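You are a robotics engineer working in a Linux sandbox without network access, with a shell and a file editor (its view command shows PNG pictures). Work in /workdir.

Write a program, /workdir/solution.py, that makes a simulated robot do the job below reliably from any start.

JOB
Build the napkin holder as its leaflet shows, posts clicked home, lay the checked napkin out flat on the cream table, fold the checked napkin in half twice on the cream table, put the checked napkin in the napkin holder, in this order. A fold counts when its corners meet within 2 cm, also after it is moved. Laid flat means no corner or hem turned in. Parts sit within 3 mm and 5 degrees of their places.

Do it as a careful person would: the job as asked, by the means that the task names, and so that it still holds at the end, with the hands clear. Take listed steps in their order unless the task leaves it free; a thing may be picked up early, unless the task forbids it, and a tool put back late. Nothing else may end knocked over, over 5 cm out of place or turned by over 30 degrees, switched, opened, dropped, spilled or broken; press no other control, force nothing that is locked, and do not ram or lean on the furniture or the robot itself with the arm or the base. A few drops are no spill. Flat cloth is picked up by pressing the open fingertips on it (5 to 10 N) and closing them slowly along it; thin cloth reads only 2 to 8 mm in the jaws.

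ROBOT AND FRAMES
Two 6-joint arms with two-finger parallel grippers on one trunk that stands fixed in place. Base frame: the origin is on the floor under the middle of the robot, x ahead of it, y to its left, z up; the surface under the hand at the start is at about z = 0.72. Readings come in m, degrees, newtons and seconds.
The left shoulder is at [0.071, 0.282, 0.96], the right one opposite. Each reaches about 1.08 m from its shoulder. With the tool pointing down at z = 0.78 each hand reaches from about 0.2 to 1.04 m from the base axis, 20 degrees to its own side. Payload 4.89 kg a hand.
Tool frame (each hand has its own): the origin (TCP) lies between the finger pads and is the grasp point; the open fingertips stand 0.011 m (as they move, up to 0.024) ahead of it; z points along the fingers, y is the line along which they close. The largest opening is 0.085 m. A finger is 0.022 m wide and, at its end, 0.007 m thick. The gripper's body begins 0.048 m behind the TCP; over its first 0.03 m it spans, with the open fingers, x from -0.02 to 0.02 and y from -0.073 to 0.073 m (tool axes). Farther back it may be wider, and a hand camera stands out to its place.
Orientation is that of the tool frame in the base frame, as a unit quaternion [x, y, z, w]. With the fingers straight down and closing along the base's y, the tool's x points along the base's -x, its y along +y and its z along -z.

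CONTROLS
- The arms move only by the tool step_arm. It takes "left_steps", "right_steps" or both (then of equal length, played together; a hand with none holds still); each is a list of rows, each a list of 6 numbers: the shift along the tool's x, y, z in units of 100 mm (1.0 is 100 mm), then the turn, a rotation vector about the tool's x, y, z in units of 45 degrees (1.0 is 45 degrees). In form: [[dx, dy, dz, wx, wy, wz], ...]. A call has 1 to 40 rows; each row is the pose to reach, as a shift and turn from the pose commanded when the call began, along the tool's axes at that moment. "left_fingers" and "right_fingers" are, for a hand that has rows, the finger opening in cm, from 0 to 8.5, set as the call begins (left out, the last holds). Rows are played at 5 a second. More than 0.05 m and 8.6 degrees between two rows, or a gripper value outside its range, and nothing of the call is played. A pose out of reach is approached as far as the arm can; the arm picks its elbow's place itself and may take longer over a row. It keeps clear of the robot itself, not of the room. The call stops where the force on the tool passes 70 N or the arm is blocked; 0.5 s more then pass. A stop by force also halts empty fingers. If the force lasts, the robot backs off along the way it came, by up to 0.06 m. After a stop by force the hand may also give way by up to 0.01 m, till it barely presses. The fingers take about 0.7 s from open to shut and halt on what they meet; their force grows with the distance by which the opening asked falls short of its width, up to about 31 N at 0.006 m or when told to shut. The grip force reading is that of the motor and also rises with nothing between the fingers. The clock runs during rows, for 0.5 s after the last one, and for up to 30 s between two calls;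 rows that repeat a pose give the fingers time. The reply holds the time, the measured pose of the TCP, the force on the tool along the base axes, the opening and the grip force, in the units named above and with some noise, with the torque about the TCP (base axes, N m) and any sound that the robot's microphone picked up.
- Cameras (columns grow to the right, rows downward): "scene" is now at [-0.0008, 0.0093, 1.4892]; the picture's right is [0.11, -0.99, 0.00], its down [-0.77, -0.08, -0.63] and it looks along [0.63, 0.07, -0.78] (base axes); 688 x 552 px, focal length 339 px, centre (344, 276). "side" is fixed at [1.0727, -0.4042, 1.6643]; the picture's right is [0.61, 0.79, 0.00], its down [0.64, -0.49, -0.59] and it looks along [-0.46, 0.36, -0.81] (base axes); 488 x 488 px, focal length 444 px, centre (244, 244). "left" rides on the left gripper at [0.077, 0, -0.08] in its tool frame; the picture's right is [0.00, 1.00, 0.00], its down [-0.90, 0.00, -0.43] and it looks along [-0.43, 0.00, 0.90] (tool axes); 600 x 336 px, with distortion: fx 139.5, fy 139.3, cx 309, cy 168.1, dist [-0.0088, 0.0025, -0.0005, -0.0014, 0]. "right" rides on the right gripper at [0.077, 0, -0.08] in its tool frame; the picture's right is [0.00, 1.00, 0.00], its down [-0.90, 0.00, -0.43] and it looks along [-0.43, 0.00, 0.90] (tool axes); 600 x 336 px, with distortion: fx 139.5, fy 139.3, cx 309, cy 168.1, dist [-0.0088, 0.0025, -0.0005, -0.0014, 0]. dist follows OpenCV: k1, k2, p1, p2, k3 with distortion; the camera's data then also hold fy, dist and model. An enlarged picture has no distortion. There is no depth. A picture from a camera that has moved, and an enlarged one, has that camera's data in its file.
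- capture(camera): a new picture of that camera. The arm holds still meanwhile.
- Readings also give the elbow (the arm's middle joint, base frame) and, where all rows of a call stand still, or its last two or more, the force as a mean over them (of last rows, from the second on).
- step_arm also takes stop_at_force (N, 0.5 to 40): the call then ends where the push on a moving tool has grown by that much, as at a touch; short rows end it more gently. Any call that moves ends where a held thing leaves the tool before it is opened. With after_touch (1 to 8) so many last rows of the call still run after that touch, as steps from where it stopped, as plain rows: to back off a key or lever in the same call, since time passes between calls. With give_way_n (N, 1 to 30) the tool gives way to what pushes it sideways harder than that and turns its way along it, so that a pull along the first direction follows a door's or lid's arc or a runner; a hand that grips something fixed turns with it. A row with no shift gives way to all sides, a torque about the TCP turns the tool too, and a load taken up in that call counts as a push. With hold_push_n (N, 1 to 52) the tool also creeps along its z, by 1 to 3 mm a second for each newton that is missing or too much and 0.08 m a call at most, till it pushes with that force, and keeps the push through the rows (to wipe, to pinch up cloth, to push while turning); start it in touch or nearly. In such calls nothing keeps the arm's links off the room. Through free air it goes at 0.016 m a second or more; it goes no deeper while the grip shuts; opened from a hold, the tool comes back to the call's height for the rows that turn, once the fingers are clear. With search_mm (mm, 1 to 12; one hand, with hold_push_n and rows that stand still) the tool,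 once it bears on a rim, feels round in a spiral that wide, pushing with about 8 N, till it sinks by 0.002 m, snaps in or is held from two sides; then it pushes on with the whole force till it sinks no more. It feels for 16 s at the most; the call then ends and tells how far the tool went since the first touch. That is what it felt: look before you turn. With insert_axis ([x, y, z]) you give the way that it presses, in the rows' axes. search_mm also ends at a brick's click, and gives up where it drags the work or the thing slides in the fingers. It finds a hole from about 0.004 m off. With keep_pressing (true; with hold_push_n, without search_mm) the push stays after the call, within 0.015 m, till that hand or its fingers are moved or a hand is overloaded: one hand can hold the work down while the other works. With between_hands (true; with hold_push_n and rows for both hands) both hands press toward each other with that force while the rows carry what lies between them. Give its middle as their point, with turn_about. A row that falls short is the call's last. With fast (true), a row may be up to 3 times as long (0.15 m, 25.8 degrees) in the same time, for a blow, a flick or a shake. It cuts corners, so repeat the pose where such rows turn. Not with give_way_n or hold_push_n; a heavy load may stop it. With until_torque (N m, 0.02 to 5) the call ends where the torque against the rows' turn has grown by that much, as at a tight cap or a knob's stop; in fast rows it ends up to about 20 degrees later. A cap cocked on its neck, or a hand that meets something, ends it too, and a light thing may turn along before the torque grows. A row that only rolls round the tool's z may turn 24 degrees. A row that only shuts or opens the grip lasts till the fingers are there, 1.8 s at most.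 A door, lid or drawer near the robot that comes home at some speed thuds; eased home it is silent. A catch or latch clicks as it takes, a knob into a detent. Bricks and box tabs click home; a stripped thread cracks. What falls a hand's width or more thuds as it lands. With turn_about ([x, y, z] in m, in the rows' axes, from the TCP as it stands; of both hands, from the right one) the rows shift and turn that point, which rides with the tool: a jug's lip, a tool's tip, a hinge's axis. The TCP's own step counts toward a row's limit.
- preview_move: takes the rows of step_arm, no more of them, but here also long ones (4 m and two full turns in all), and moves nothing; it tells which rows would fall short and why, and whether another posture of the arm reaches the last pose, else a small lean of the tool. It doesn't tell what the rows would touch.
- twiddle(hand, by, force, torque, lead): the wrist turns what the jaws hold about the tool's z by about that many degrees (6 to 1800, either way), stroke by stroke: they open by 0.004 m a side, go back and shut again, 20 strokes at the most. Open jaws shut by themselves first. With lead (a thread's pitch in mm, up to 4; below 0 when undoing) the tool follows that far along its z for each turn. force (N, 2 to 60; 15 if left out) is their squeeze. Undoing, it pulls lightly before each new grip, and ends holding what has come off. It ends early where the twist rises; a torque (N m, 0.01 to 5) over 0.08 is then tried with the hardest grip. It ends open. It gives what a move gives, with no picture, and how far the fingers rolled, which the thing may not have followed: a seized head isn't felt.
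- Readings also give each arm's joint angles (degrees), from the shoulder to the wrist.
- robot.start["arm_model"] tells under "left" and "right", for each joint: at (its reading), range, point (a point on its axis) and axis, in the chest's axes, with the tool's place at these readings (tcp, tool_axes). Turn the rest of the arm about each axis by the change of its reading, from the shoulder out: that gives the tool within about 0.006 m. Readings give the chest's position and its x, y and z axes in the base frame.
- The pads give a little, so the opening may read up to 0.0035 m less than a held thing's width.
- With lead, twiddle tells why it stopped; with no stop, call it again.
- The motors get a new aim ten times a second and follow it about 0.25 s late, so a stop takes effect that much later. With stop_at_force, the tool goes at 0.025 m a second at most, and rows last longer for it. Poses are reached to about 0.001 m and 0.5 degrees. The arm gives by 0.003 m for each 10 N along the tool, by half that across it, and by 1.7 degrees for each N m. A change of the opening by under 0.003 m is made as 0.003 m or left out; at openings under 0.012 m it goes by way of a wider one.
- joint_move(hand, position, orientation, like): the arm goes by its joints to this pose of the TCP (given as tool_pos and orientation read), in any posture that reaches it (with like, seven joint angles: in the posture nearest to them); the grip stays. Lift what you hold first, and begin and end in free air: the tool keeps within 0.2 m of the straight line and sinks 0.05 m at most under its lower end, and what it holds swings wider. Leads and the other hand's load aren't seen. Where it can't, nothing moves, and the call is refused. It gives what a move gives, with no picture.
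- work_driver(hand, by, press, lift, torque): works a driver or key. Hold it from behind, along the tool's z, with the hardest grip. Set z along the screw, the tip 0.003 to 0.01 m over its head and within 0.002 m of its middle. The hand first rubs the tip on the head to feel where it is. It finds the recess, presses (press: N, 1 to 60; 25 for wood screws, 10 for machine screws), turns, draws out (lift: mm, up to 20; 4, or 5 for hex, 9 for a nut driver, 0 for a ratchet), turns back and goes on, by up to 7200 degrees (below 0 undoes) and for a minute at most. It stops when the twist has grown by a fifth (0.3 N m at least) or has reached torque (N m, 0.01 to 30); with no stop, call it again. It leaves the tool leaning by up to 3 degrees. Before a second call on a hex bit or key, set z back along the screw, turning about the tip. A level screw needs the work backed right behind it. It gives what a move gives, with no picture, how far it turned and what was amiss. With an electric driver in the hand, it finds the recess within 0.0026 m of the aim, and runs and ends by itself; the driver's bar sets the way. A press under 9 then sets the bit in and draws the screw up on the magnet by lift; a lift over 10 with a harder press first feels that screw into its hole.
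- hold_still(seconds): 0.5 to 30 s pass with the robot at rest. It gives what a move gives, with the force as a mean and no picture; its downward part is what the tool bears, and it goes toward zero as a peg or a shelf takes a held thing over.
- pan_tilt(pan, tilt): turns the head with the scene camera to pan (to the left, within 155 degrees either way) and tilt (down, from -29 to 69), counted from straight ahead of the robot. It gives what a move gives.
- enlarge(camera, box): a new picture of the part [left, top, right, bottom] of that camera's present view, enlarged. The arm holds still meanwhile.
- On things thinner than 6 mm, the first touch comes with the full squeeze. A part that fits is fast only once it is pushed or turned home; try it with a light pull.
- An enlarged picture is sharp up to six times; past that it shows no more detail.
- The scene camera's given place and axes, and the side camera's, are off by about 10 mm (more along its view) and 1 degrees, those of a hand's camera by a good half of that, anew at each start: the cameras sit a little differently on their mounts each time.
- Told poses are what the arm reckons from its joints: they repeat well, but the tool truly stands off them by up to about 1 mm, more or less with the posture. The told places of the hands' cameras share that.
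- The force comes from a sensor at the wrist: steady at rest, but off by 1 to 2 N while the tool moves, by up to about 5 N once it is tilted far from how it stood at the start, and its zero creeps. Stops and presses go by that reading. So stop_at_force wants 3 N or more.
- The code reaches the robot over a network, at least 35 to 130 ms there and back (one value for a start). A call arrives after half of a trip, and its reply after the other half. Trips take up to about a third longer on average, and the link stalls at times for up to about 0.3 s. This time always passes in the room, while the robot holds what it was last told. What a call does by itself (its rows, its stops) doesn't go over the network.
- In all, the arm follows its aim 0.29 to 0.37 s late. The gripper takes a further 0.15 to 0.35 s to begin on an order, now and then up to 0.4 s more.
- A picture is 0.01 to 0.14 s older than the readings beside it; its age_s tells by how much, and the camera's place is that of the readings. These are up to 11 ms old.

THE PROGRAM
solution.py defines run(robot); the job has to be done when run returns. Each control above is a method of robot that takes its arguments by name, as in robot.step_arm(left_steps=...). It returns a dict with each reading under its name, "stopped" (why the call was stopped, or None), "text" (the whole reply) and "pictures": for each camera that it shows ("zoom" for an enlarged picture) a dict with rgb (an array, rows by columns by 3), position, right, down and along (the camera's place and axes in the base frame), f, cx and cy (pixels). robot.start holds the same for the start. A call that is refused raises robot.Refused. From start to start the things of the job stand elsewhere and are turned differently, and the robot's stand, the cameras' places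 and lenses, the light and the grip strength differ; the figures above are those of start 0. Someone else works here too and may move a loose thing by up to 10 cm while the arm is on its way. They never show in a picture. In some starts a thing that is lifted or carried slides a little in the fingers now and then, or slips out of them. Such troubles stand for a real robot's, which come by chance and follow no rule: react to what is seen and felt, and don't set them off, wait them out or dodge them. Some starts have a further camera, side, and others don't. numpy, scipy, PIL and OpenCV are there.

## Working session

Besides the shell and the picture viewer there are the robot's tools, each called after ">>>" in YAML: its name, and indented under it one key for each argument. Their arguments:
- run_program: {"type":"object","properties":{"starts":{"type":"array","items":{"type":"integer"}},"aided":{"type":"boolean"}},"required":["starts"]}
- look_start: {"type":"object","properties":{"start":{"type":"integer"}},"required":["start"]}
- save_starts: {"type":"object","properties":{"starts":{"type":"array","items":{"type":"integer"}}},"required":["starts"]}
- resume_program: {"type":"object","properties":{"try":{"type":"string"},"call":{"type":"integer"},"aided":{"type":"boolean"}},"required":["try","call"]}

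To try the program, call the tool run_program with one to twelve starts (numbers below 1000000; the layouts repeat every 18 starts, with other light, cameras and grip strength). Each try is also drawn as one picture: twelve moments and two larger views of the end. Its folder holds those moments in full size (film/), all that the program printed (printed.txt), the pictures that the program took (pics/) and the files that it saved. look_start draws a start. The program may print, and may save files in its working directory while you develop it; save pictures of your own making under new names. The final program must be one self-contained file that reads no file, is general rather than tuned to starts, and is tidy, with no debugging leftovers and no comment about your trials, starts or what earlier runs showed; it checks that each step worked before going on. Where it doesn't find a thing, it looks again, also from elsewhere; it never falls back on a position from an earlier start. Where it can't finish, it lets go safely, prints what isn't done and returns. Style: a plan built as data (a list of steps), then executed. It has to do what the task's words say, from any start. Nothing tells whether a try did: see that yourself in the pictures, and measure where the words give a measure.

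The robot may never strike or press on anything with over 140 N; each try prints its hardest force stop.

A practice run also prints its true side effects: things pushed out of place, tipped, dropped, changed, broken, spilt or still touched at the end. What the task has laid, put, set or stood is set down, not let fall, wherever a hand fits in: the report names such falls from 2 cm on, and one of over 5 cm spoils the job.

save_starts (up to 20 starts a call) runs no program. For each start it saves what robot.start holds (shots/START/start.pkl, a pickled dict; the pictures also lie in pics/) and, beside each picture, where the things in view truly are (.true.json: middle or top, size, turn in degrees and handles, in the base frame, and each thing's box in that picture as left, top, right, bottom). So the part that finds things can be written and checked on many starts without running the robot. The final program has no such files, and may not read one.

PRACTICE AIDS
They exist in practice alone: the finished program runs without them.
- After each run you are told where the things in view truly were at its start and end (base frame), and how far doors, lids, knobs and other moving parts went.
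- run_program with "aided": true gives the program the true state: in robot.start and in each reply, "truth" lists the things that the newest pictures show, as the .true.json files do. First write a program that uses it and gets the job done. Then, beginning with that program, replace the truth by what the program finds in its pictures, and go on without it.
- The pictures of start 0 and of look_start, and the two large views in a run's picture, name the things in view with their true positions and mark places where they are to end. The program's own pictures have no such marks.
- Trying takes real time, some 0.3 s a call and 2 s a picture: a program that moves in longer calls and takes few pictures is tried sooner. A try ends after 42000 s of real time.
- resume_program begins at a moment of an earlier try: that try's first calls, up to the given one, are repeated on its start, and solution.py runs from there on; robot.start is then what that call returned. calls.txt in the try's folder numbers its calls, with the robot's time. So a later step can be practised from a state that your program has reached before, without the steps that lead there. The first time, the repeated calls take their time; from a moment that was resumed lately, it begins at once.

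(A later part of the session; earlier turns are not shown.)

```bash
cd /workdir; wc -l src/*.py; cat src/outline.py
```

```text
   291 src/bench.py
   513 src/build.py
    74 src/cl0.py
    52 src/cl1.py
   542 src/cloth.py
   244 src/core.py
    50 src/d1.py
   138 src/dev.py
    82 src/dev0.py
    21 src/e1.py
    24 src/e10.py
    18 src/e11.py
    19 src/e12.py
    40 src/e13.py
    37 src/e14.py
    27 src/e15.py
    42 src/e16.py
    38 src/e17.py
    42 src/e18.py
    31 src/e19.py
    16 src/e2.py
    48 src/e20.py
    16 src/e21.py
    79 src/e22.py
     5 src/e23.py
    59 src/e24.py
    98 src/e25.py
   102 src/e26.py
    12 src/e27.py
    80 src/e28.py
     8 src/e29.py
    26 src/e3.py
    17 src/e4.py
    19 src/e5.py
    14 src/e6.py
    36 src/e7.py
    35 src/e8.py
    17 src/e9.py
    72 src/eye.py
    92 src/face.py
   158 src/find.py
   156 src/fit.py
   376 src/flat.py
   290 src/fold.py
   341 src/hands.py
    14 src/m1.py
    14 src/m2.py
    66 src/main.py
   147 src/outline.py
    75 src/page.py
    84 src/room.py
    34 src/rs.py
  4931 total


# ---------------------------------------------------------------- the napkin's outline

SIDE, CHECK, BLUR = 0.331, 0.083, 0.0035
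Tip = collections.namedtuple("Tip", "place out angle")


class Outline:
    """The napkin as it lies, seen from above: `mask` and `stripes` are maps on the plan."""

    def __init__(self, plan, mask, stripes):
        contours, _ = cv2.findContours(mask.astype(np.uint8), cv2.RETR_EXTERNAL, cv2.CHAIN_APPROX_NONE)
        rim = ndimage.gaussian_filter1d(plan.places(max(contours, key=len)[:, 0, ::-1]), 1.0, axis=0, mode="wrap")
        along = np.cumsum(np.linalg.norm(rim - np.roll(rim, 1, 0), axis=1))
        self.rim = np.column_stack([np.interp(np.arange(along[0], along[-1], 0.002), along, v) for v in rim.T])
        self.plan, self.mask, self.stripes = plan, mask, stripes & mask
        self.middle = plan.places(np.argwhere(mask).mean(0))
        self.share = mask.sum() * plan.cell ** 2 / SIDE ** 2
        self.depths = (ndimage.distance_transform_edt(mask) - ndimage.distance_transform_edt(~mask)) * plan.cell

    def depth(self, points):
        """How far the points lie inside the outline."""
        return ndimage.map_coordinates(self.depths, self.plan.cells(np.atleast_2d(points)).T, order=1, mode="nearest")

    def edge(self, point, way):
        """Where the cloth ends on the way from the point."""
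        ray = point + np.outer(np.arange(0, SIDE, 0.001), unit(way))
        return ray[np.argmax(self.depth(ray) < 0)] - unit(way) * BLUR

    def tip(self, way):
        """The outline's farthest point that way, the way in which it points and its angle."""
        place, cloth = self.rim[np.argmax(self.rim @ way)], self.plan.places(np.argwhere(self.mask))
        near = cloth[np.linalg.norm(cloth - place, axis=1) < 0.06]
        out = unit(place - near.mean(0))
        return Tip(place - out * BLUR, out, len(near) * self.plan.cell ** 2 / (np.pi * 0.06 ** 2) * 360)

    def top_corner(self, tip):
        """The top layer's corner: that tip, unless two stripes that cross one check from it show it to lie farther in."""
        places = Plan(tip.place, 0.07, 0.002, tip.place[2]).grid().reshape(-1, 3)
        places = places[(np.linalg.norm(places - tip.place, axis=1) < 0.07) & (self.depth(places) > -0.018)]
        stripes, run, fits = ndimage.gaussian_filter(self.stripes.astype(float), 1.5), np.arange(0.012, 0.145, 0.004), []
        for angle, skew in itertools.product(range(-27, 28, 3), (-4, -2, 0, 2, 4)):
            a, b = (direction(heading(-tip.out) + angle + side * (45 + skew)) for side in (1, -1))
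            lines = places[:, None, None] + np.array([CHECK * a + np.outer(run, b), CHECK * b + np.outer(run, a)])
            found = ndimage.map_coordinates(stripes, np.moveaxis(self.plan.cells(lines), -1, 0), order=1).mean(2)
            scores = np.sqrt(found.prod(1)) - 2.5 * np.linalg.norm(places - tip.place, axis=1)
            fits.append((scores.max(), Tip(places[scores.argmax()] + unit(a + b) * BLUR, -unit(a + b), 90 + 2 * skew)))
        score, corner = max(fits, key=lambda fit: fit[0])
        return corner if score > 0.3 and norm(corner.place - tip.place) > 0.02 and self.depth(corner.place)[0] > 0.01 else tip

    def band(self, angle):
        """The middle of the napkin along that heading if its hems ran across it, and how well the stripes agree."""
        normal = direction(angle)
        rim = (self.rim - self.middle) @ normal
        stripes = (self.plan.places(np.argwhere(self.stripes)) - self.middle) @ normal
        spare = (SIDE - np.ptp(rim)) / 2
        middles = (rim.max() + rim.min()) / 2 + np.linspace(-1, 1, 41) * max(spare, 0)

        def near(values, line):
            return np.exp(-((values - middles[:, None] - line) / 0.005) ** 2).sum(1)

        scores = sum(near(stripes, k * CHECK) for k in (-1, 0, 1)) + sum(near(rim, k * SIDE / 2) for k in (-1, 1))
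        return scores.max() * ramp(spare, -0.02, -0.003), angle, middles[scores.argmax()]

    def corners(self):
        """Where the four corners would be, in turn, if nothing were turned in."""
        first = max(self.band(angle) for angle in np.arange(0, 180, 1.5))
        first = max(self.band(first[1] + angle) for angle in np.arange(-1, 1.1, 0.5))
        second = max(self.band(first[1] + 90 + angle) for angle in np.arange(-8, 8.1, 0.5))
        normals = np.array([direction(first[1]), direction(second[1]), UP])
        return np.array([self.middle + np.linalg.solve(normals, (first[2] + a * SIDE / 2, second[2] + b * SIDE / 2, 0))
                         for a, b in ((1, 1), (-1, 1), (-1, -1), (1, -1))])

    def gaps(self):
        """Points along the hems' proper places, corners first, as (distance from the cloth, point, way out)."""
        centre, found = self.corners.mean(0), []
        for share, (corner, following) in itertools.product(np.arange(8) / 8, zip(self.corners, np.roll(self.corners, -1, 0))):
            point = corner + share * (following - corner)
            out = unit((corner + following) / 2 - centre) if share else unit(corner - centre)
            nearest = self.rim[np.linalg.norm(self.rim - point, axis=1).argmin()]
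            found.append((-self.depth(point)[0], point, unit(out * 0.008 + point - nearest)))
        return found

    def bluntness(self):
        """How far each corner falls short of the place where the two hems beside it would meet."""
        steps, meetings = np.arange(0.055, 0.16, 0.01), []
        for k, corner in enumerate(self.corners):
            lines = [(UP, 0)]
            for along in (unit(self.corners[k - 1] - corner), unit(self.corners[k - 3] - corner)):
                out = np.cross(UP, along) * np.sign(np.cross(UP, along) @ (corner - self.middle))
                slope, offset = np.polyfit(steps, [(self.edge(corner + along * step - out * 0.06, out) - corner) @ out for step in steps], 1)
                lines.append((out - along * slope, offset))
            meetings.append(corner + np.linalg.solve(*zip(*lines)))
        return -self.depth(meetings)

    def tips(self):
        return [self.tip(unit(corner - self.corners.mean(0))) for corner in self.corners]

    def flat(self):
        """Does the whole square show, with no corner or hem turned in?"""
        if self.share < 0.945 or max(gap for gap, _, _ in self.gaps()) > 0.02:
            return False
        tips = [tip.place for tip in self.tips()]
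        return self.bluntness().max() < 0.007 and min(norm(tips[k] - tips[k - 1]) for k in range(4)) > SIDE - 0.025

    def box(self):
        """The middle of the smallest rectangle around the outline and its two sides as vectors, the longer first."""
        corners = self.plan.places(cv2.boxPoints(cv2.minAreaRect(self.plan.cells(self.rim).astype(np.float32))))
        return corners.mean(0), *sorted((corners[1] - corners[0], corners[2] - corners[1]), key=norm, reverse=True)

    def measures(self, length, width, over):
        """Is it a rectangle of that size, larger by `over` at most?"""
        _, long, short = self.box()
        return (all(-0.025 < excess < over for excess in (norm(long) - length, norm(short) - width))
                and self.share * SIDE ** 2 > 0.85 * norm(long) * norm(short))


def blueness(view, points):
    """How much bluer than the table the points look; NaN where they are out of the picture or behind the fingers."""
    red, _, blue = untinted(view)
    rays = (points - view.place) @ view.fingers[0][1][:3, :3]
    return np.where(-rays[..., 0] < 0.65 * rays[..., 2], view.sample(view.project(points), blue - red), np.nan)


def trace(view, middle, allowed):
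    """The outline of the napkin about the middle and at its height, or None, and whether all of it shows. `allowed` tells
    at which points it may lie."""
    plan = Plan(middle, 0.45, 0.002, middle[2] + 0.003)
    places = plan.grid()
    blue, red = blueness(view, places), np.nan_to_num(plan.draw(view, view.logs[..., 0]))
    shown, pale = np.isfinite(blue), red > np.percentile(view.logs[..., 0], 90) - 0.65
    # The stripes are hardly bluer than the plate, but far paler.
    blue = np.where(shown & allowed(places) & (pale | (blue > 0.42)), blue, 0)
    core = ndimage.binary_opening(blue > 0.42, iterations=2)
    labels, count = ndimage.label(ndimage.binary_dilation(core, iterations=5))
    if not count:
        return None, False
    near = labels == 1 + ndimage.sum(core, labels, range(1, count + 1)).argmax()
    mask = ndimage.binary_fill_holes(ndimage.binary_closing(near & (blue > 0.15), iterations=2))
    mask = ndimage.binary_opening(mask)
    if mask.sum() * plan.cell ** 2 < 0.004:
        return None, False
    stripes = cv2.morphologyEx(red, cv2.MORPH_TOPHAT, np.ones((7, 7))) > 0.25
    return Outline(plan, mask, stripes), bool(ndimage.binary_erosion(shown, iterations=3)[mask].all())
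```

```bash
cd /workdir; cat src/fold.py
```

```text
# ---------------------------------------------------------------- folding the napkin

FIRM, HALF, BUNCHED = 14, 0.156, 0.0045
# Stops as (way from the middle of the folded napkin's place, height, share of the lean).
LANDING = ((-0.17, 0.18, 0), (-0.16, 0.142, 0), (-0.065, 0.103, 0), (0.018, 0.027, 0.57), (0.048, 0.008, 1))
LEAVING = ((0.088, 0.024, 0.85), (0.09, 0.12, 0.3))
Fold = collections.namedtuple("Fold", "cost holds tools spin way centre lean")


def line_pinches(bench, ends, acrosses, gaps=(0.012,)):
    """The ways for both hands to raise a small, even pleat at the two ends of a line."""
    return two_handed(bench, [Hold(end, across, STILL, 0.062, 0.026) for end, across in zip(ends, acrosses)], gaps)


def swinging(bench, tools, place, spin, height, spread=0.0):
    """The stops that carry the hanging napkin to that place and turn it on the way."""
    start = held_line(tools)[0]
    for share in np.linspace(0, 1, 2 + int(abs(spin) / 25))[:-1]:
        yield swung(bench, tools, start + share * (at_height(place, TABLE) - start) + UP * height, share * spin, spread=spread)


def fold_course(bench, plan, tools, spread=0.0):
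    """The stops that hang the halves up, those that draw them onto the table, the front one underneath, and those
    that take the open fingers off them."""
    def along(path):
        return (swung(bench, tools, plan.centre + plan.way * s + UP * z, plan.spin, plan.way, plan.lean * leaned, spread)
                for s, z, leaned in path)

    return swinging(bench, tools, plan.centre + plan.way * LANDING[0][0], plan.spin, 0.18, spread), along(LANDING), along(LEAVING)


def best_fold(bench, starts, width, sequel):
    """The cheapest fold that the arms can do, or None. `starts` holds (cost, holds, tools, front); `sequel` tells the cost
    of the next step for a napkin that was drawn that way onto that place."""
    blocks, plans, known, best = bench.blocks(), [], {}, None
    for angle, x, y in itertools.product(range(0, 360, 30), (0, -0.04, -0.08, 0.05), (0, -0.05, 0.06, 0.12)):
        way, centre = direction(angle), bench.spot + vec(x, y, 0)
        foot = rim_of(centre + way * LANDING[0][0], way, 0, width)
        if min(clearance(bench, rim_of(centre, way, HALF + 0.01, width), blocks[1:]), leeway(foot, blocks[1:])) > 0.01:
            for (cost, holds, tools, front), lean in itertools.product(starts, (35, 20)):
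                spin = wrap(angle - heading(front))
                if abs(spin) < 115:
                    cost += 2 * norm(centre - bench.spot) + abs(spin) / 200 + abs(wrap(angle, 90)) / 200 + (35 - lean) / 20
                    plans.append(Fold(cost, holds, tools, spin, way, centre, lean))
    for plan in sorted(plans, key=lambda plan: plan.cost):
        if best is not None and plan.cost > best.cost - 0.1:
            break
        key = id(plan.centre)
        if plan.cost + known.get(key, 0) < (best.cost if best else np.inf) and passes(
                bench, plan.tools, itertools.chain(*fold_course(bench, plan, plan.tools)), blocks):
            if key not in known:
                known[key] = sequel(plan.centre, plan.way)
            if plan.cost + known[key] < (best.cost if best else np.inf):
                best = plan._replace(cost=plan.cost + known[key])
    return best


def first_fold(bench, napkin):
    """The plan for the first fold. A corner that curls up could get tucked in if its half landed underneath."""
    starts, curls = [], [max(0, gap - 0.002) for gap, _, _ in napkin.gaps()[:4]]
    for k in range(2):
        a, b, c, d = np.roll(napkin.corners, -k, 0)
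        ends = np.array([a + b, d + c]) / 2
        inward = unit(ends[1] - ends[0]) * 0.03
        front = np.cross(UP, inward) * np.sign(np.cross(UP, inward) @ (b - a))
        risks = max(curls[k + 1], curls[k + 2]), max(curls[k], curls[k - 1])
        for cost, holds, tools in line_pinches(bench, ends + (inward, -inward), (unit(b - a), unit(c - d)), (0.012, 0.07)):
            starts += [(0.5 * cost + 60 * risk, holds, tools, front * sense) for risk, sense in zip(risks, (1, -1))]

    def sequel(centre, way):
        pinches = line_pinches(bench, centre + np.outer((1, -1), way) * (HALF / 2 - 0.015), [np.cross(UP, way)] * 2)
        return 2 * max(0.05, min((cost for cost, _, _ in pinches), default=np.inf) - 0.7)

    return best_fold(bench, starts, SIDE, sequel)


def second_fold(bench, napkin):
    middle, long, short = napkin.box()
    ends = np.array([np.mean([napkin.edge(middle + short * k, long * sense) for k in (-0.3, 0.3)], axis=0) for sense in (1, -1)])
    edges = np.array([napkin.edge(ends.mean(0), short * sense) for sense in (1, -1)])
    inward, across = unit(edges[1] - edges[0]) * 0.012, unit(ends[0] - ends[1])
    starts = [(0.7 * cost, holds, tools, np.cross(UP, inward) * sense)
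              for cost, holds, tools in line_pinches(bench, edges + (inward, -inward), (across, across)) for sense in (1, -1)]

    def sequel(centre, way):
        plan = best_stowing(bench, centre + way * (HALF / 2 + 0.02), way)
        return np.inf if plan is None else max(0.1, plan.cost - 1.1)

    return best_fold(bench, starts, SIDE / 2, sequel)


def last_fold(bench, napkin):
    """Where the middle of the quartered napkin's newest fold would lie if it lay flat, and the way in which it faces."""
    middle, long, short = napkin.box()
    front = unit(min((long, -long, short, -short), key=lambda side: unit(side) @ bench.hems[-1]))
    return max(napkin.edge(middle, front), napkin.edge(middle, -front) + front * SIDE / 2, key=lambda edge: edge @ front), front


def stripe_offset(view, point, across, along):
    """How far from the point, along `across`, the clearest white stripe lies, or None; it is looked at over the stretch `along`."""
    offsets = np.arange(-0.024, 0.0245, 0.001)
    places = point + np.outer(offsets, across)[:, None] + np.outer(np.linspace(0, 1, 15), along)
    profile = ndimage.gaussian_filter1d(np.median(view.sample(view.project(places), view.logs[..., 0]), axis=1), 1.5)
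    ridge = profile[7:-7] - np.maximum(profile[:-14], profile[14:])
    weights = np.maximum(ridge - ridge.max() / 2, 0)
    return float(offsets[7:-7] @ weights / weights.sum()) if ridge.max() > 0.12 else None


def centred(bench, napkin, hand, tool, hold):
    """The tool pose moved along its closing line, so that the stripe along the napkin's middle lies midway between the fingers."""
    inward = unit(napkin.middle - hold.point)
    offset = stripe_offset(bench.eyes[hand].look(area(hold.point, 0.06, 0)), hold.point, hold.across, inward * 0.025)
    note('centred', hand, offset)
    if offset is None:
        raise Trouble("the napkin's middle stripe does not show where it should")
    return shifted(tool, hold.across * offset)


def take_fold(bench, napkin, plan):
    """Pinch all the napkin's layers as the plan says; tells the ways in which its open sides will face once it is turned."""
    if plan is None:
        raise Spoilt("the napkin does not lie as it should, or not within reach")
    tools, holds, hems = plan.tools, plan.holds, bench.hems
    dbg_plan('fold', tools)
    note('plan', round(plan.cost, 2), 'spin', round(plan.spin), 'way', round(heading(plan.way)))
    hover(bench, tools, holds)
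    check_unmoved(bench, next(iter(tools)), napkin)
    if len(hems) < 2:
        tools = {hand: centred(bench, napkin, hand, tool, holds[hand]) for hand, tool in tools.items()}
    # Coming down on a slant, the fingertips lay the edge of the first fold over outward.
    caught = pinch(bench, tools, holds, FIRM if hems else PUSH, -hems[0] * 0.012 if len(hems) == 1 else STILL)
    dbg_even(bench, napkin, holds)
    dbg_hands(bench, 'shut', list(tools))
    if not caught or not all(TWO_LAYERS * bool(hems) < bench.rig.opening(hand) < BUNCHED for hand in tools):
        iron_out(bench, list(tools), napkin.middle)
        raise Trouble("the fingers did not catch all the layers")
    bench.hems = []
    return [turn(UP, plan.spin) @ hem for hem in hems]


def fold(bench, napkin, plan, stretch):
    """Pinch up the middle line, so that the halves hang together, and draw them onto the table."""
    hems, tools = take_fold(bench, napkin, plan), present(bench, HANDS)
    carry(bench, [next(fold_course(bench, plan, tools)[0])], 0.12)
    lifting, landing, leaving = map(list, fold_course(bench, plan, tools, draw_taut(bench, stretch)))
    dbg_hands(bench, 'hang', HANDS[:1 + len(hems)])
    bench.napkin, bench.trail = plan.centre, -plan.way
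    carry(bench, lifting[1:] + landing, 0.1)
    dbg_hands(bench, 'down', HANDS[:1])
    release(bench, 0.022, leaving)
    bench.hems = hems + [-plan.way]
    lift_off(bench, HANDS)
    return see_napkin(bench)


def halved(bench, napkin):
    return len(bench.hems) == 1 and napkin.measures(SIDE, SIDE / 2, OVER)


def quartered(bench, napkin):
    return len(bench.hems) == 2 and napkin.measures(SIDE / 2, SIDE / 2, OVER)


OVER = 0.04


def fold_once(bench):
    napkin = last_seen(bench)
    bench.seen = fold(bench, napkin, first_fold(bench, napkin) if napkin.flat else None, 0.01)
    if not halved(bench, bench.seen):
        raise Spoilt("the halves do not meet")


def fold_again(bench):
    """Where the hands cannot work on the halved napkin side by side, it is first turned to lie lengthwise."""
    napkin = last_seen(bench)
    plan = second_fold(bench, napkin) if halved(bench, napkin) else None
    askew = wrap(heading(napkin.box()[1]), 180)
    if halved(bench, napkin) and (plan is None or plan.cost > 1.3 and abs(askew) > 20):
        turn_napkin(bench, napkin, bench.spot, -askew)
        napkin = see_napkin(bench)
        plan = second_fold(bench, napkin) if halved(bench, napkin) else None
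    bench.seen = fold(bench, napkin, plan, 0.004)
    if not quartered(bench, bench.seen):
        raise Spoilt("the quarters do not meet")


# ---------------------------------------------------------------- putting it away

# Stops as (way from the holder's middle, height, lean).
OVER_WALL = ((-0.165, 0.205, 0), (-0.165, 0.158, 0), (-0.1, 0.145, 10), (-0.04, 0.105, 20))
INTO_HOLDER = ((0.01, 0.06, 20), (0.042, 0.032, 15), (0.056, 0.022, 6))
OUT_OF_HOLDER = ((0.064, 0.034, 4), (0.076, 0.066, 0), (0.076, 0.14, 0))
Stowing = collections.namedtuple("Stowing", "cost holds tools spin way shift")


def edge_pinches(bench, edge, front):
    """The ways to turn up the edge that faces `front`, as (cost, holds, tools). The layers keep together best in two hands.
    The outer finger has to reach down to the table while the inner one stands on the cloth."""
    middle, *ends = (Hold(edge - front * 0.014 + np.cross(UP, front) * side, front, -front * 0.029, 0.058) for side in (0, 0.064, -0.064))
    ways = two_handed(bench, ends, (0.012, 0.045)) + [(cost + 4, {hand: middle}, tools) for hand in HANDS
                                                      for cost, tools in takes(bench, {hand: middle})]
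    return [(cost, holds, {hand: touching(ground(bench, apply(tool, UP * tip_reach(middle.bite))), leaning(front, 3) @ tool[:3, :3], middle.bite)
                           for hand, tool in tools.items()}) for cost, holds, tools in ways]


def stow_course(bench, plan, tools):
    """The stops that hang the folded napkin up and draw it over the holder's side, which bends its end back, those that
    lay it down, and those that take the open fingers off it."""
    def along(path):
        return (swung(bench, tools, middle + plan.way * s + UP * z, plan.spin, plan.way, lean, slack=30) for s, z, lean in path)

    middle = at_height(bench.holder[:3, 3], TABLE)
    lifting = swinging(bench, tools, middle + plan.way * OVER_WALL[0][0], plan.spin, OVER_WALL[0][1])
    return itertools.chain(lifting, along(OVER_WALL)), along(INTO_HOLDER), along(OUT_OF_HOLDER)


def with_holder_slid(bench, shift):
    imagined = copy.copy(bench)
    imagined.holder = shifted(bench.holder, shift)
    return imagined


def holder_shifts(bench, rim):
    """The ways to slide the holder toward the robot's middle that keep it on the table and off the napkin."""
    yield STILL
    for x, y in itertools.product((0, -0.04, -0.08, -0.11), (0.06, 0.12, 0.17, 0.22, 0.27)):
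        slid = with_holder_slid(bench, vec(x, y, 0))
        plate = rim_of(slid.holder[:3, 3], slid.holder[:3, 0], *SLAB.half[:2] * 2)
        if min(inside(bench.table, plate).min() + 0.02, leeway(plate, bench.fixtures()[1:])) > 0.003 and not on_holder(slid, rim, 0.03).any():
            yield vec(x, y, 0)


def best_stowing(bench, edge, front, may_slide=True):
    """The cheapest way to take the napkin by its last fold, whose middle lies at `edge` and faces `front`, into the holder."""
    plans, rim = [], rim_of(edge - front * SIDE / 4, front, SIDE / 2, SIDE / 2)
    for (cost, holds, tools), k, shift in itertools.product(
            edge_pinches(bench, edge, front), range(4), holder_shifts(bench, rim) if may_slide else [STILL]):
        way = direction(heading(bench.holder[:3, 0]) + 90 * k)
        stretch = max(norm((bench.holder[:3, 3] + shift + way * 0.07 - bench.rig.arms[hand].root)[:2]) for hand in tools)
        # Other things may lie close behind the holder and to its right.
        spin, crowded = wrap(heading(way) - heading(front)), max(0, way[1], -way[0])
        if abs(spin) < 115:
            cost += abs(spin) / 200 + 1.5 * crowded + 0.15 * np.count_nonzero(shift) + norm(shift) + 6 * max(0, stretch - 0.91)
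            plans.append(Stowing(cost, holds, tools, spin, way, shift))

    def feasible(plan):
        slid, shut = with_holder_slid(bench, plan.shift), dragged(plan.tools, plan.holds)
        stops = itertools.chain([raised(plan.tools, 0.1), plan.tools, shut], *stow_course(slid, plan, shut))
        return passes(slid, plan.tools, stops, slid.blocks())

    return next(filter(feasible, sorted(plans, key=lambda plan: plan.cost)), None)


def stowed(bench, napkin):
    return quartered(bench, napkin) and on_holder(bench, napkin.rim, -0.015).all()


def fetch_holder(bench):
    """Slide the holder back to where both hands reach it."""
    napkin = last_seen(bench)
    plan = best_stowing(bench, *last_fold(bench, napkin)) if quartered(bench, napkin) else None
    note('plan fetch', plan and (round(plan.cost, 2), plan.shift))
    if plan is None or not plan.shift.any():
        return check_holder(bench)
    for seat, way in ((NEAR_SLAT, AHEAD), (LEFT_SLAT, LEFT)):
        if plan.shift @ way:
            pull_holder(bench, seat, plan.shift * way)


def put_away(bench):
    """Take the napkin by its last fold, where all its layers turn up together, and lay it in the holder."""
    fetch_holder(bench)
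    napkin = see_napkin(bench)
    plan = best_stowing(bench, *last_fold(bench, napkin), may_slide=False) if quartered(bench, napkin) else None
    hems, hands = take_fold(bench, napkin, plan), list(plan.tools)
    lifting, landing, leaving = map(list, stow_course(bench, plan, present(bench, hands)))
    carry(bench, lifting, 0.1)
    dbg_hands(bench, 'hang', hands)
    bench.napkin = at_height(bench.holder[:3, 3], TABLE)
    carry(bench, landing, 0.025, stop_at_force=15)
    dbg_hands(bench, 'in', hands)
    release(bench, 0.022, leaving)
    bench.hems = hems
    lift_off(bench, hands)
    if not stowed(bench, see_napkin(bench)):
        raise Spoilt("the napkin does not lie neatly in the holder")
    dbg_again()
```

```bash
cd /workdir; cat src/hands.py
```

```text
# ---------------------------------------------------------------- hands on cloth

PUSH, STILL = 6, np.zeros(3)
NARROW, IRON, WIDE, TWO_LAYERS = 0.014, 0.07, 0.084, 0.00225
# Two fingertips, `bite` apart along `across`, press on the cloth about `point` and go to the opening `end` while the hand
# moves by `drag`. A `single` hold is to take only the uppermost of several layers.
Hold = collections.namedtuple("Hold", "point across drag bite end single", defaults=(0.008, False))


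def look_down(bench, middle, distance, half=None):
    """A picture from as straight above the place as either hand's camera can get."""
    options, blocks = [], bench.blocks()
    for hand, yaw, lean in itertools.product(HANDS, (0, 90, -90, 170, -170), range(0, 60, 10)):
        root = bench.rig.arms[hand].root
        axes = turn(direction(heading(middle - root) - 90), lean) @ facing(yaw)
        tool = bench.eyes[hand].aim(middle, distance, axes, 0.07)
        if bench.room(hand, tool, 0.085, blocks) > 0.02:
            options.append((lean + abs(yaw) / 40 + 3 * norm(middle - root), hand, tool))
    if not options:
        raise Trouble("no camera gets over that place")
    _, hand, tool = min(options, key=lambda option: option[0])
    bench.take_over(hand)
    bench.travel(hand, tool, fingers=0.085)
    return bench.eyes[hand].look(None if half is None else area(middle, half, 0))


def on_holder(bench, points, margin=0.0):
    return np.abs(apply(np.linalg.inv(bench.holder), points)[..., :2]).max(-1) < SLAB.half[0] + margin


def ground(bench, point):
    """The point on what bears the cloth there: the holder's plate or the table."""
    return at_height(point, PLATE_TOP if on_holder(bench, point) else TABLE)


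def see_napkin(bench):
    """The napkin's outline; where it is not all in view, the camera follows it or searches."""
    places = [bench.spot + LEFT * y for y in (0, 0.3, -0.3, -0.6)]
    middle = places[1] if bench.napkin is None else bench.napkin
    distance, half = (0.42, 0.15) if len(bench.hems) == 2 else (0.46, 0.255)

    def allowed(points):
        hidden = (points[..., 0] > bench.back + 0.01) & (points[..., 1] < bench.back_end - 0.03)
        return (inside(bench.table, points) > -0.02) & ~hidden

    for _ in range(7):
        view = look_down(bench, middle, distance, half)
        napkin, whole = trace(view, ground(bench, middle), allowed)
        dbg_cloth(bench, view, napkin, whole)
        if whole and norm(napkin.middle - middle) < 0.12:
            bench.napkin = at_height(napkin.middle, TABLE)
            return napkin
        if napkin is None and not places:
            break
        middle = places.pop(0) if napkin is None else at_height(napkin.middle, TABLE)
        distance = min(distance + 0.04, 0.56)
        half = 0.55 * distance
    raise Trouble("the napkin does not show")


def last_seen(bench):
    napkin, bench.seen = bench.seen or see_napkin(bench), None
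    return napkin


def leaning(way, degrees):
    """The turn that swings the fingertips back against that way."""
    return turn(direction(heading(way) + 90), degrees)


def fingertips(bench, hand):
    return apply(bench.rig.tool(hand), UP * tip_reach(bench.rig.opening(hand)))


def present(bench, hands):
    return {hand: bench.rig.tool(hand) for hand in hands}


def raised(tools, height, aside=STILL):
    return {hand: shifted(tool, UP * height + aside) for hand, tool in tools.items()}


def dragged(tools, holds):
    return {hand: shifted(tool, holds[hand].drag) for hand, tool in tools.items()}


def reaching(bench, hand, point, axes, most=60):
    """Like touching, with the tool swung out of these axes as little as the arm needs, by `most` degrees at most."""
    arm, tools = bench.rig.arms[hand], []
    pivot = direction(heading(point - arm.root) - 90)
    for swing in (swing for swing in (0, 10, -10, 20, -20, 30, 40, 50, 60) if swing <= most):
        tools.append(touching(point, turn(pivot, swing) @ axes))
        if arm.margin(tools[-1]) > 10:
            return tools[-1]
    return max(tools, key=arm.margin)


def contacts(bench, hand, hold):
    """The poses, cheapest first with their cost, that put both fingertips down for that hold."""
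    found, arm, blocks = [], bench.rig.arms[hand], bench.blocks()[1:]
    for side, tilt in itertools.product((90, -90), (0, 8, -8, 15, -15, 28, -28, 40, -40)):
        axes = facing(heading(hold.across) + side, tilt)
        tool = touching(ground(bench, hold.point - axes[:, 0] * 0.011 * np.sign(tilt)), axes, hold.bite)
        room = min(bench.room(hand, shifted(tool, shift + UP * 0.005), max(hold.bite, 0.06), blocks)
                   for shift in (STILL, UP * 0.1, hold.drag * 1.3, hold.drag + UP * 0.1)[:4 if hold.drag.any() else 2])
        if room > 0.002:
            found.append((abs(tilt) / 20 + (arm.yaw(tool) / 250) ** 2 + max(0, 12 - arm.margin(tool)) / 8 + 20 * max(0, 0.02 - room), tool))
    return sorted(found, key=lambda contact: contact[0])


def takes(bench, holds, gap=0.012):
    """The cheapest ways, as (cost, tools), in which one hand or both can take their holds and stay that far apart."""
    found = {}
    choices = itertools.product(*(contacts(bench, hand, hold)[:14] for hand, hold in holds.items()))
    for cost, choice in sorted(((sum(cost for cost, _ in choice), choice) for choice in choices), key=lambda item: item[0]):
        tools = {hand: tool for hand, (_, tool) in zip(holds, choice)}
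        sides = tuple(tool[:3, 1] @ holds[hand].across > 0 for hand, tool in tools.items())
        if sides not in found and (len(tools) == 1 or min(apart(bench, tools), apart(bench, dragged(tools, holds))) > gap):
            found[sides] = cost, tools
    return list(found.values())


def either_hand(first, second):
    """The ways to share two holds between the hands without crossing the arms much."""
    return [dict(zip(HANDS, pair)) for pair in ((first, second), (second, first)) if unit(pair[0].point - pair[1].point)[1] > -0.28]


def two_handed(bench, holds, gaps=(0.012,)):
    """The ways for both hands to take the two holds with those gaps between them, as (cost, holds, tools)."""
    return list({cost: (cost, pair, tools) for pair in either_hand(*holds) for gap in gaps
                 for cost, tools in takes(bench, pair, gap)}.values())


def shared_out(bench, holds):
    """Deals the holds out in turns, as (holds, tools): to both hands at once where they stay well apart and do not pull
    against each other."""
    while holds:
        first, holds = holds[0], holds[1:]
        shares = [{hand: first} for hand in HANDS] + [pair for hold in holds if unit(first.drag) @ unit(hold.drag) > -0.5
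                                                      for pair in either_hand(first, hold)]
        turns = [(cost + (len(share) == 1) * (0.8 + 0.5 * all(tool[2, 3] > TABLE + 0.2 for tool in present(bench, share).values())),
                  share, tools) for share in shares for cost, tools in takes(bench, share, 0.05)[:1]]
        if turns:
            _, share, tools = min(turns, key=lambda option: option[0])
            holds = [hold for hold in holds if not any(hold is taken for taken in share.values())]
            yield share, tools


def passes(bench, start, stops, blocks):
    """Can the hands go on from the start through the stops, each a pose by hand, without winding a wrist round?"""
    arms, legs = bench.rig.arms, []
    for stop in stops:
        for hand, tool in stop.items():
            if arms[hand].margin(tool) < 6 or abs(arms[hand].yaw(tool) - arms[hand].yaw(start[hand])) > 100:
                return False
            if bench.room(hand, tool, 0.02, blocks[1:] if apply(tool, UP * TIP)[2] < TABLE + 0.02 else blocks) < 0.001:
                return False
            legs.append((hand, start[hand], tool))
        if len(stop) == 2 and apart(bench, stop) < 0.004:
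            return False
        start = stop
    return all(bench.room(hand, arms[hand].line(begin, end)[0](0.5), 0.02, blocks[1:]) > 0 for hand, begin, end in legs)


def held_line(tools):
    """The middle, on the table, between the shut fingertips, and the way from there to those of the first hand."""
    tips = [at_height(apply(tool, UP * TIP), TABLE) for tool in tools.values()]
    return (tips[0] + tips[-1]) / 2, (tips[0] - tips[-1]) / 2


def swung(bench, tools, place, spin, way=AHEAD, lean=0.0, spread=0.0, slack=20):
    """The hands moved as one to that place: turned about the vertical by `spin`, leaned, and each by `spread` farther
    from the other. Where an arm needs it, its hand swings out of that lean by up to `slack`."""
    half = held_line(tools)[1]
    half = turn(UP, spin) @ (half + unit(half) * spread)
    return {hand: reaching(bench, hand, place + half * SIDES[hand], leaning(way, lean) @ turn(UP, spin) @ tool[:3, :3], slack)
            for hand, tool in tools.items()}


def move_hands(bench, stops, speed, **options):
    """Move through the stops, each a tool pose by hand."""
    return bench.rig.follow({hand: [stop[hand] for stop in stops] for hand in stops[0]}, speed=speed, **options)


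def glide(bench, stops, speed, **options):
    """Move through the stops and make sure that the hands arrive."""
    reply = move_hands(bench, stops, speed, **options)
    if reply["stopped"] or any(norm(bench.rig.place(hand) - tool[:3, 3]) > 0.01 for hand, tool in stops[-1].items()):
        raise Trouble(f"the hands did not get there: {reply['stopped']}")


def hover(bench, tools, holds):
    """Bring one hand or both to 0.1 m over these poses; two hands come in together, each from its own side."""
    rig, blocks, above = bench.rig, bench.blocks(), raised(tools, 0.1)
    if len(tools) == 1:
        hand, = tools
        bench.take_over(hand)
        return bench.travel(hand, above[hand], fingers=holds[hand].bite)
    for hand in sorted(HANDS, key=lambda hand: SIDES[hand] * rig.place(hand)[1]):
        aside = (shifted(above[hand], (LEFT * SIDES[hand] + UP / 3) * y) for y in (0.12, 0.08, 0.04))
        bench.travel(hand, next((tool for tool in aside if bench.room(hand, tool, 0.06, blocks) > 0.005), above[hand]),
                     fingers=holds[hand].bite)
    glide(bench, [above], 0.15)


def check_unmoved(bench, hand, napkin):
    """Make sure, from close by, that the napkin still lies as it was seen."""
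    view, rim = bench.eyes[hand].look(napkin.rim), napkin.rim[::5]
    rim = rim[np.linalg.norm(rim - fingertips(bench, hand), axis=1) < 0.22]
    inward = np.array([unit(napkin.middle - point) for point in rim])
    within, beyond = blueness(view, rim + inward * 0.018), blueness(view, rim - inward * 0.022)
    wrong = np.sum(within < 0.1) + np.sum(beyond > 0.35)
    note('unmoved', wrong, np.isfinite(within).sum())
    if wrong > 0.25 * np.isfinite(within).sum() + 2:
        raise Trouble("the napkin is no longer where it was")


def press_on(bench, tools, push, slant=STILL):
    """Lower the fingertips to these poses, moving by `slant` as they come down, till they press on the cloth."""
    glide(bench, [raised(tools, 0.025, -slant)], 0.12)
    move_hands(bench, [raised(tools, 0.002)], 0.025, stop_at_force=6)
    bench.rig.stay(list(tools), 4, hold_push_n=push)


def holding(bench, hand):
    return 0.0002 < bench.rig.opening(hand) < 0.018


def pinch(bench, tools, holds, push, slant=STILL):
    """Gather the cloth into a pleat, take the weight off the fingertips and shut them; tells whether all have caught it."""
    rig = bench.rig
    press_on(bench, tools, push, slant)
    longest, bench.pinches = max(norm(hold.drag) for hold in holds.values()), sorted({*bench.pinches, *tools})
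    end = min(hold.end for hold in holds.values())
    if move_hands(bench, [dragged(present(bench, tools), holds)], max(longest / 4, 0.001),
                  rest=1 if longest else 4, fingers=end, hold_push_n=push)["stopped"]:
        raise Trouble("the fingers met something hard while they shut")
    rig.follow({hand: [shifted(rig.tool(hand), UP * (0.00065 * max(rig.force(hand)[2] - 1.5, push - 2) + 0.0022 * (end > NARROW)))]
                for hand in tools})
    dbg_hands(bench, 'tent', list(tools) if end > NARROW else [])
    weak = list(tools)
    for openings in ((0,), (0,), (0.006, 0)):
        for opening in openings if weak else ():
            rig.stay(weak, 4, fingers=opening)
        weak = [hand for hand in tools if rig.state[hand + "_gripper_force"] < 14]
        note('weak', [(rig.opening(hand), rig.state[hand + '_gripper_force']) for hand in weak]) if weak else 0
    note('pinch', [(rig.opening(hand), rig.state[hand + '_gripper_force']) for hand in tools])
    return all(holding(bench, hand) for hand in tools)


def ironing(tool, middle):
    """How a hand moves while it opens, so that the finger nearer to the napkin's middle stays where it is."""
    across = unit(at_height(tool[:3, 1], 0))
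    return across * np.clip(2 * across @ unit(apply(tool, UP * TIP) - middle), -1, 1) * (IRON / 2 + 0.002)


def withdrawn(tools):
    return {hand: shifted(tool, UP * 0.05 - tool[:3, 2] * 0.03) for hand, tool in tools.items()}


def iron_out(bench, hands, middle):
    """Open these pinches on the table, so that the fingers smooth the gathered cloth away from its middle where there is room."""
    blocks, ends = bench.blocks()[1:], {}
    bench.rig.stay(hands, 5, hold_push_n=PUSH)
    for hand, tool in present(bench, hands).items():
        end = shifted(tool, ironing(tool, middle))
        ends[hand] = end if bench.room(hand, end, IRON, blocks) > 0 else tool
    longest = max(norm(end[:3, 3] - bench.rig.place(hand)) for hand, end in ends.items())
    move_hands(bench, [ends], max(0.005, longest / 2), rest=2, fingers=IRON, hold_push_n=PUSH)
    bench.pinches = [hand for hand in bench.pinches if hand not in hands]
    move_hands(bench, [raised(present(bench, hands), 0.015), withdrawn(present(bench, hands))], 0.12)


def release(bench, opening, stops):
    """Open the fingers and draw them off the cloth through the stops."""
    bench.rig.stay(bench.pinches, 4, fingers=opening)
    bench.pinches = []
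    move_hands(bench, stops, 0.1)


def carry(bench, stops, speed, **options):
    """Move the cloth through the stops."""
    glide(bench, stops, speed, **options)
    if not all(holding(bench, hand) for hand in stops[0]):
        raise Trouble("the cloth has slipped from the fingers")


def draw_taut(bench, most):
    """Move the hands apart, each by `most` at most, till the cloth pulls; tells how far each is to stay out."""
    before = held_line(present(bench, HANDS))[1]
    bench.rig.follow({hand: [shifted(bench.rig.tool(hand), unit(before) * side * most)] for hand, side in SIDES.items()},
                     speed=0.025, stop_at_force=3)
    after = held_line(present(bench, HANDS))[1]
    note('span', round(2 * norm(before), 3), round(2 * norm(after), 3))
    return max(0.0, norm(after) - norm(before) - 0.003)


def lift_off(bench, hands):
    """Raise the hands well clear, so that no cloth stays caught on a finger; arms that lie close together draw apart."""
    rig, blocks, ends = bench.rig, bench.blocks(), {}
    close = apart(bench, present(bench, HANDS)) < 0.08
    for hand in HANDS if close else hands:
        home, rise = unit(at_height(rig.arms[hand].root - rig.place(hand), 0)), max(0, TABLE + 0.24 - rig.place(hand)[2])
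        options = [shifted(rig.tool(hand), UP * rise + home * back + LEFT * SIDES[hand] * 0.08 * close)
                   for back in (0.06 * close, 0.1, 0.18, 0, -0.05)]
        ends[hand] = max(options, key=lambda tool: min(bench.room(hand, tool, WIDE, blocks), 0.01))
    move_hands(bench, [ends], 0.15)


def draw_back(bench, hands):
    for hand in hands:
        if bench.rig.place(hand)[2] < TABLE + 0.1:
            move_hands(bench, [withdrawn(present(bench, [hand]))], 0.1)
    if hands:
        lift_off(bench, hands)
    for hand in hands:
        bench.park(hand)


def lay_down(bench, hands):
    """Let the cloth that hangs from these hands sink onto the free spot."""
    tools = present(bench, hands)
    middle, half = held_line(tools)
    height = max(0.25, max(fingertips(bench, hand)[2] for hand in hands) - TABLE)
    bench.napkin, bench.trail = bench.spot, None
    for place in (middle + UP * height, bench.spot + UP * height, bench.spot + UP * 0.03):
        move_hands(bench, [{hand: reaching(bench, hand, place + half * SIDES[hand], facing(bench.rig.arms[hand].yaw(tool)))
                            for hand, tool in tools.items()}], 0.15)


def free_hands(bench):
    """Lay down whatever cloth the hands still hold, let go and draw the hands back."""
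    laden = [hand for hand in bench.pinches if holding(bench, hand)]
    if any(fingertips(bench, hand)[2] > TABLE + 0.06 for hand in laden):
        draw_back(bench, [hand for hand in HANDS if hand not in laden])
        lay_down(bench, laden)
    if bench.pinches:
        release(bench, 0.035, [raised(present(bench, bench.pinches), 0.05)])
    draw_back(bench, HANDS)
```

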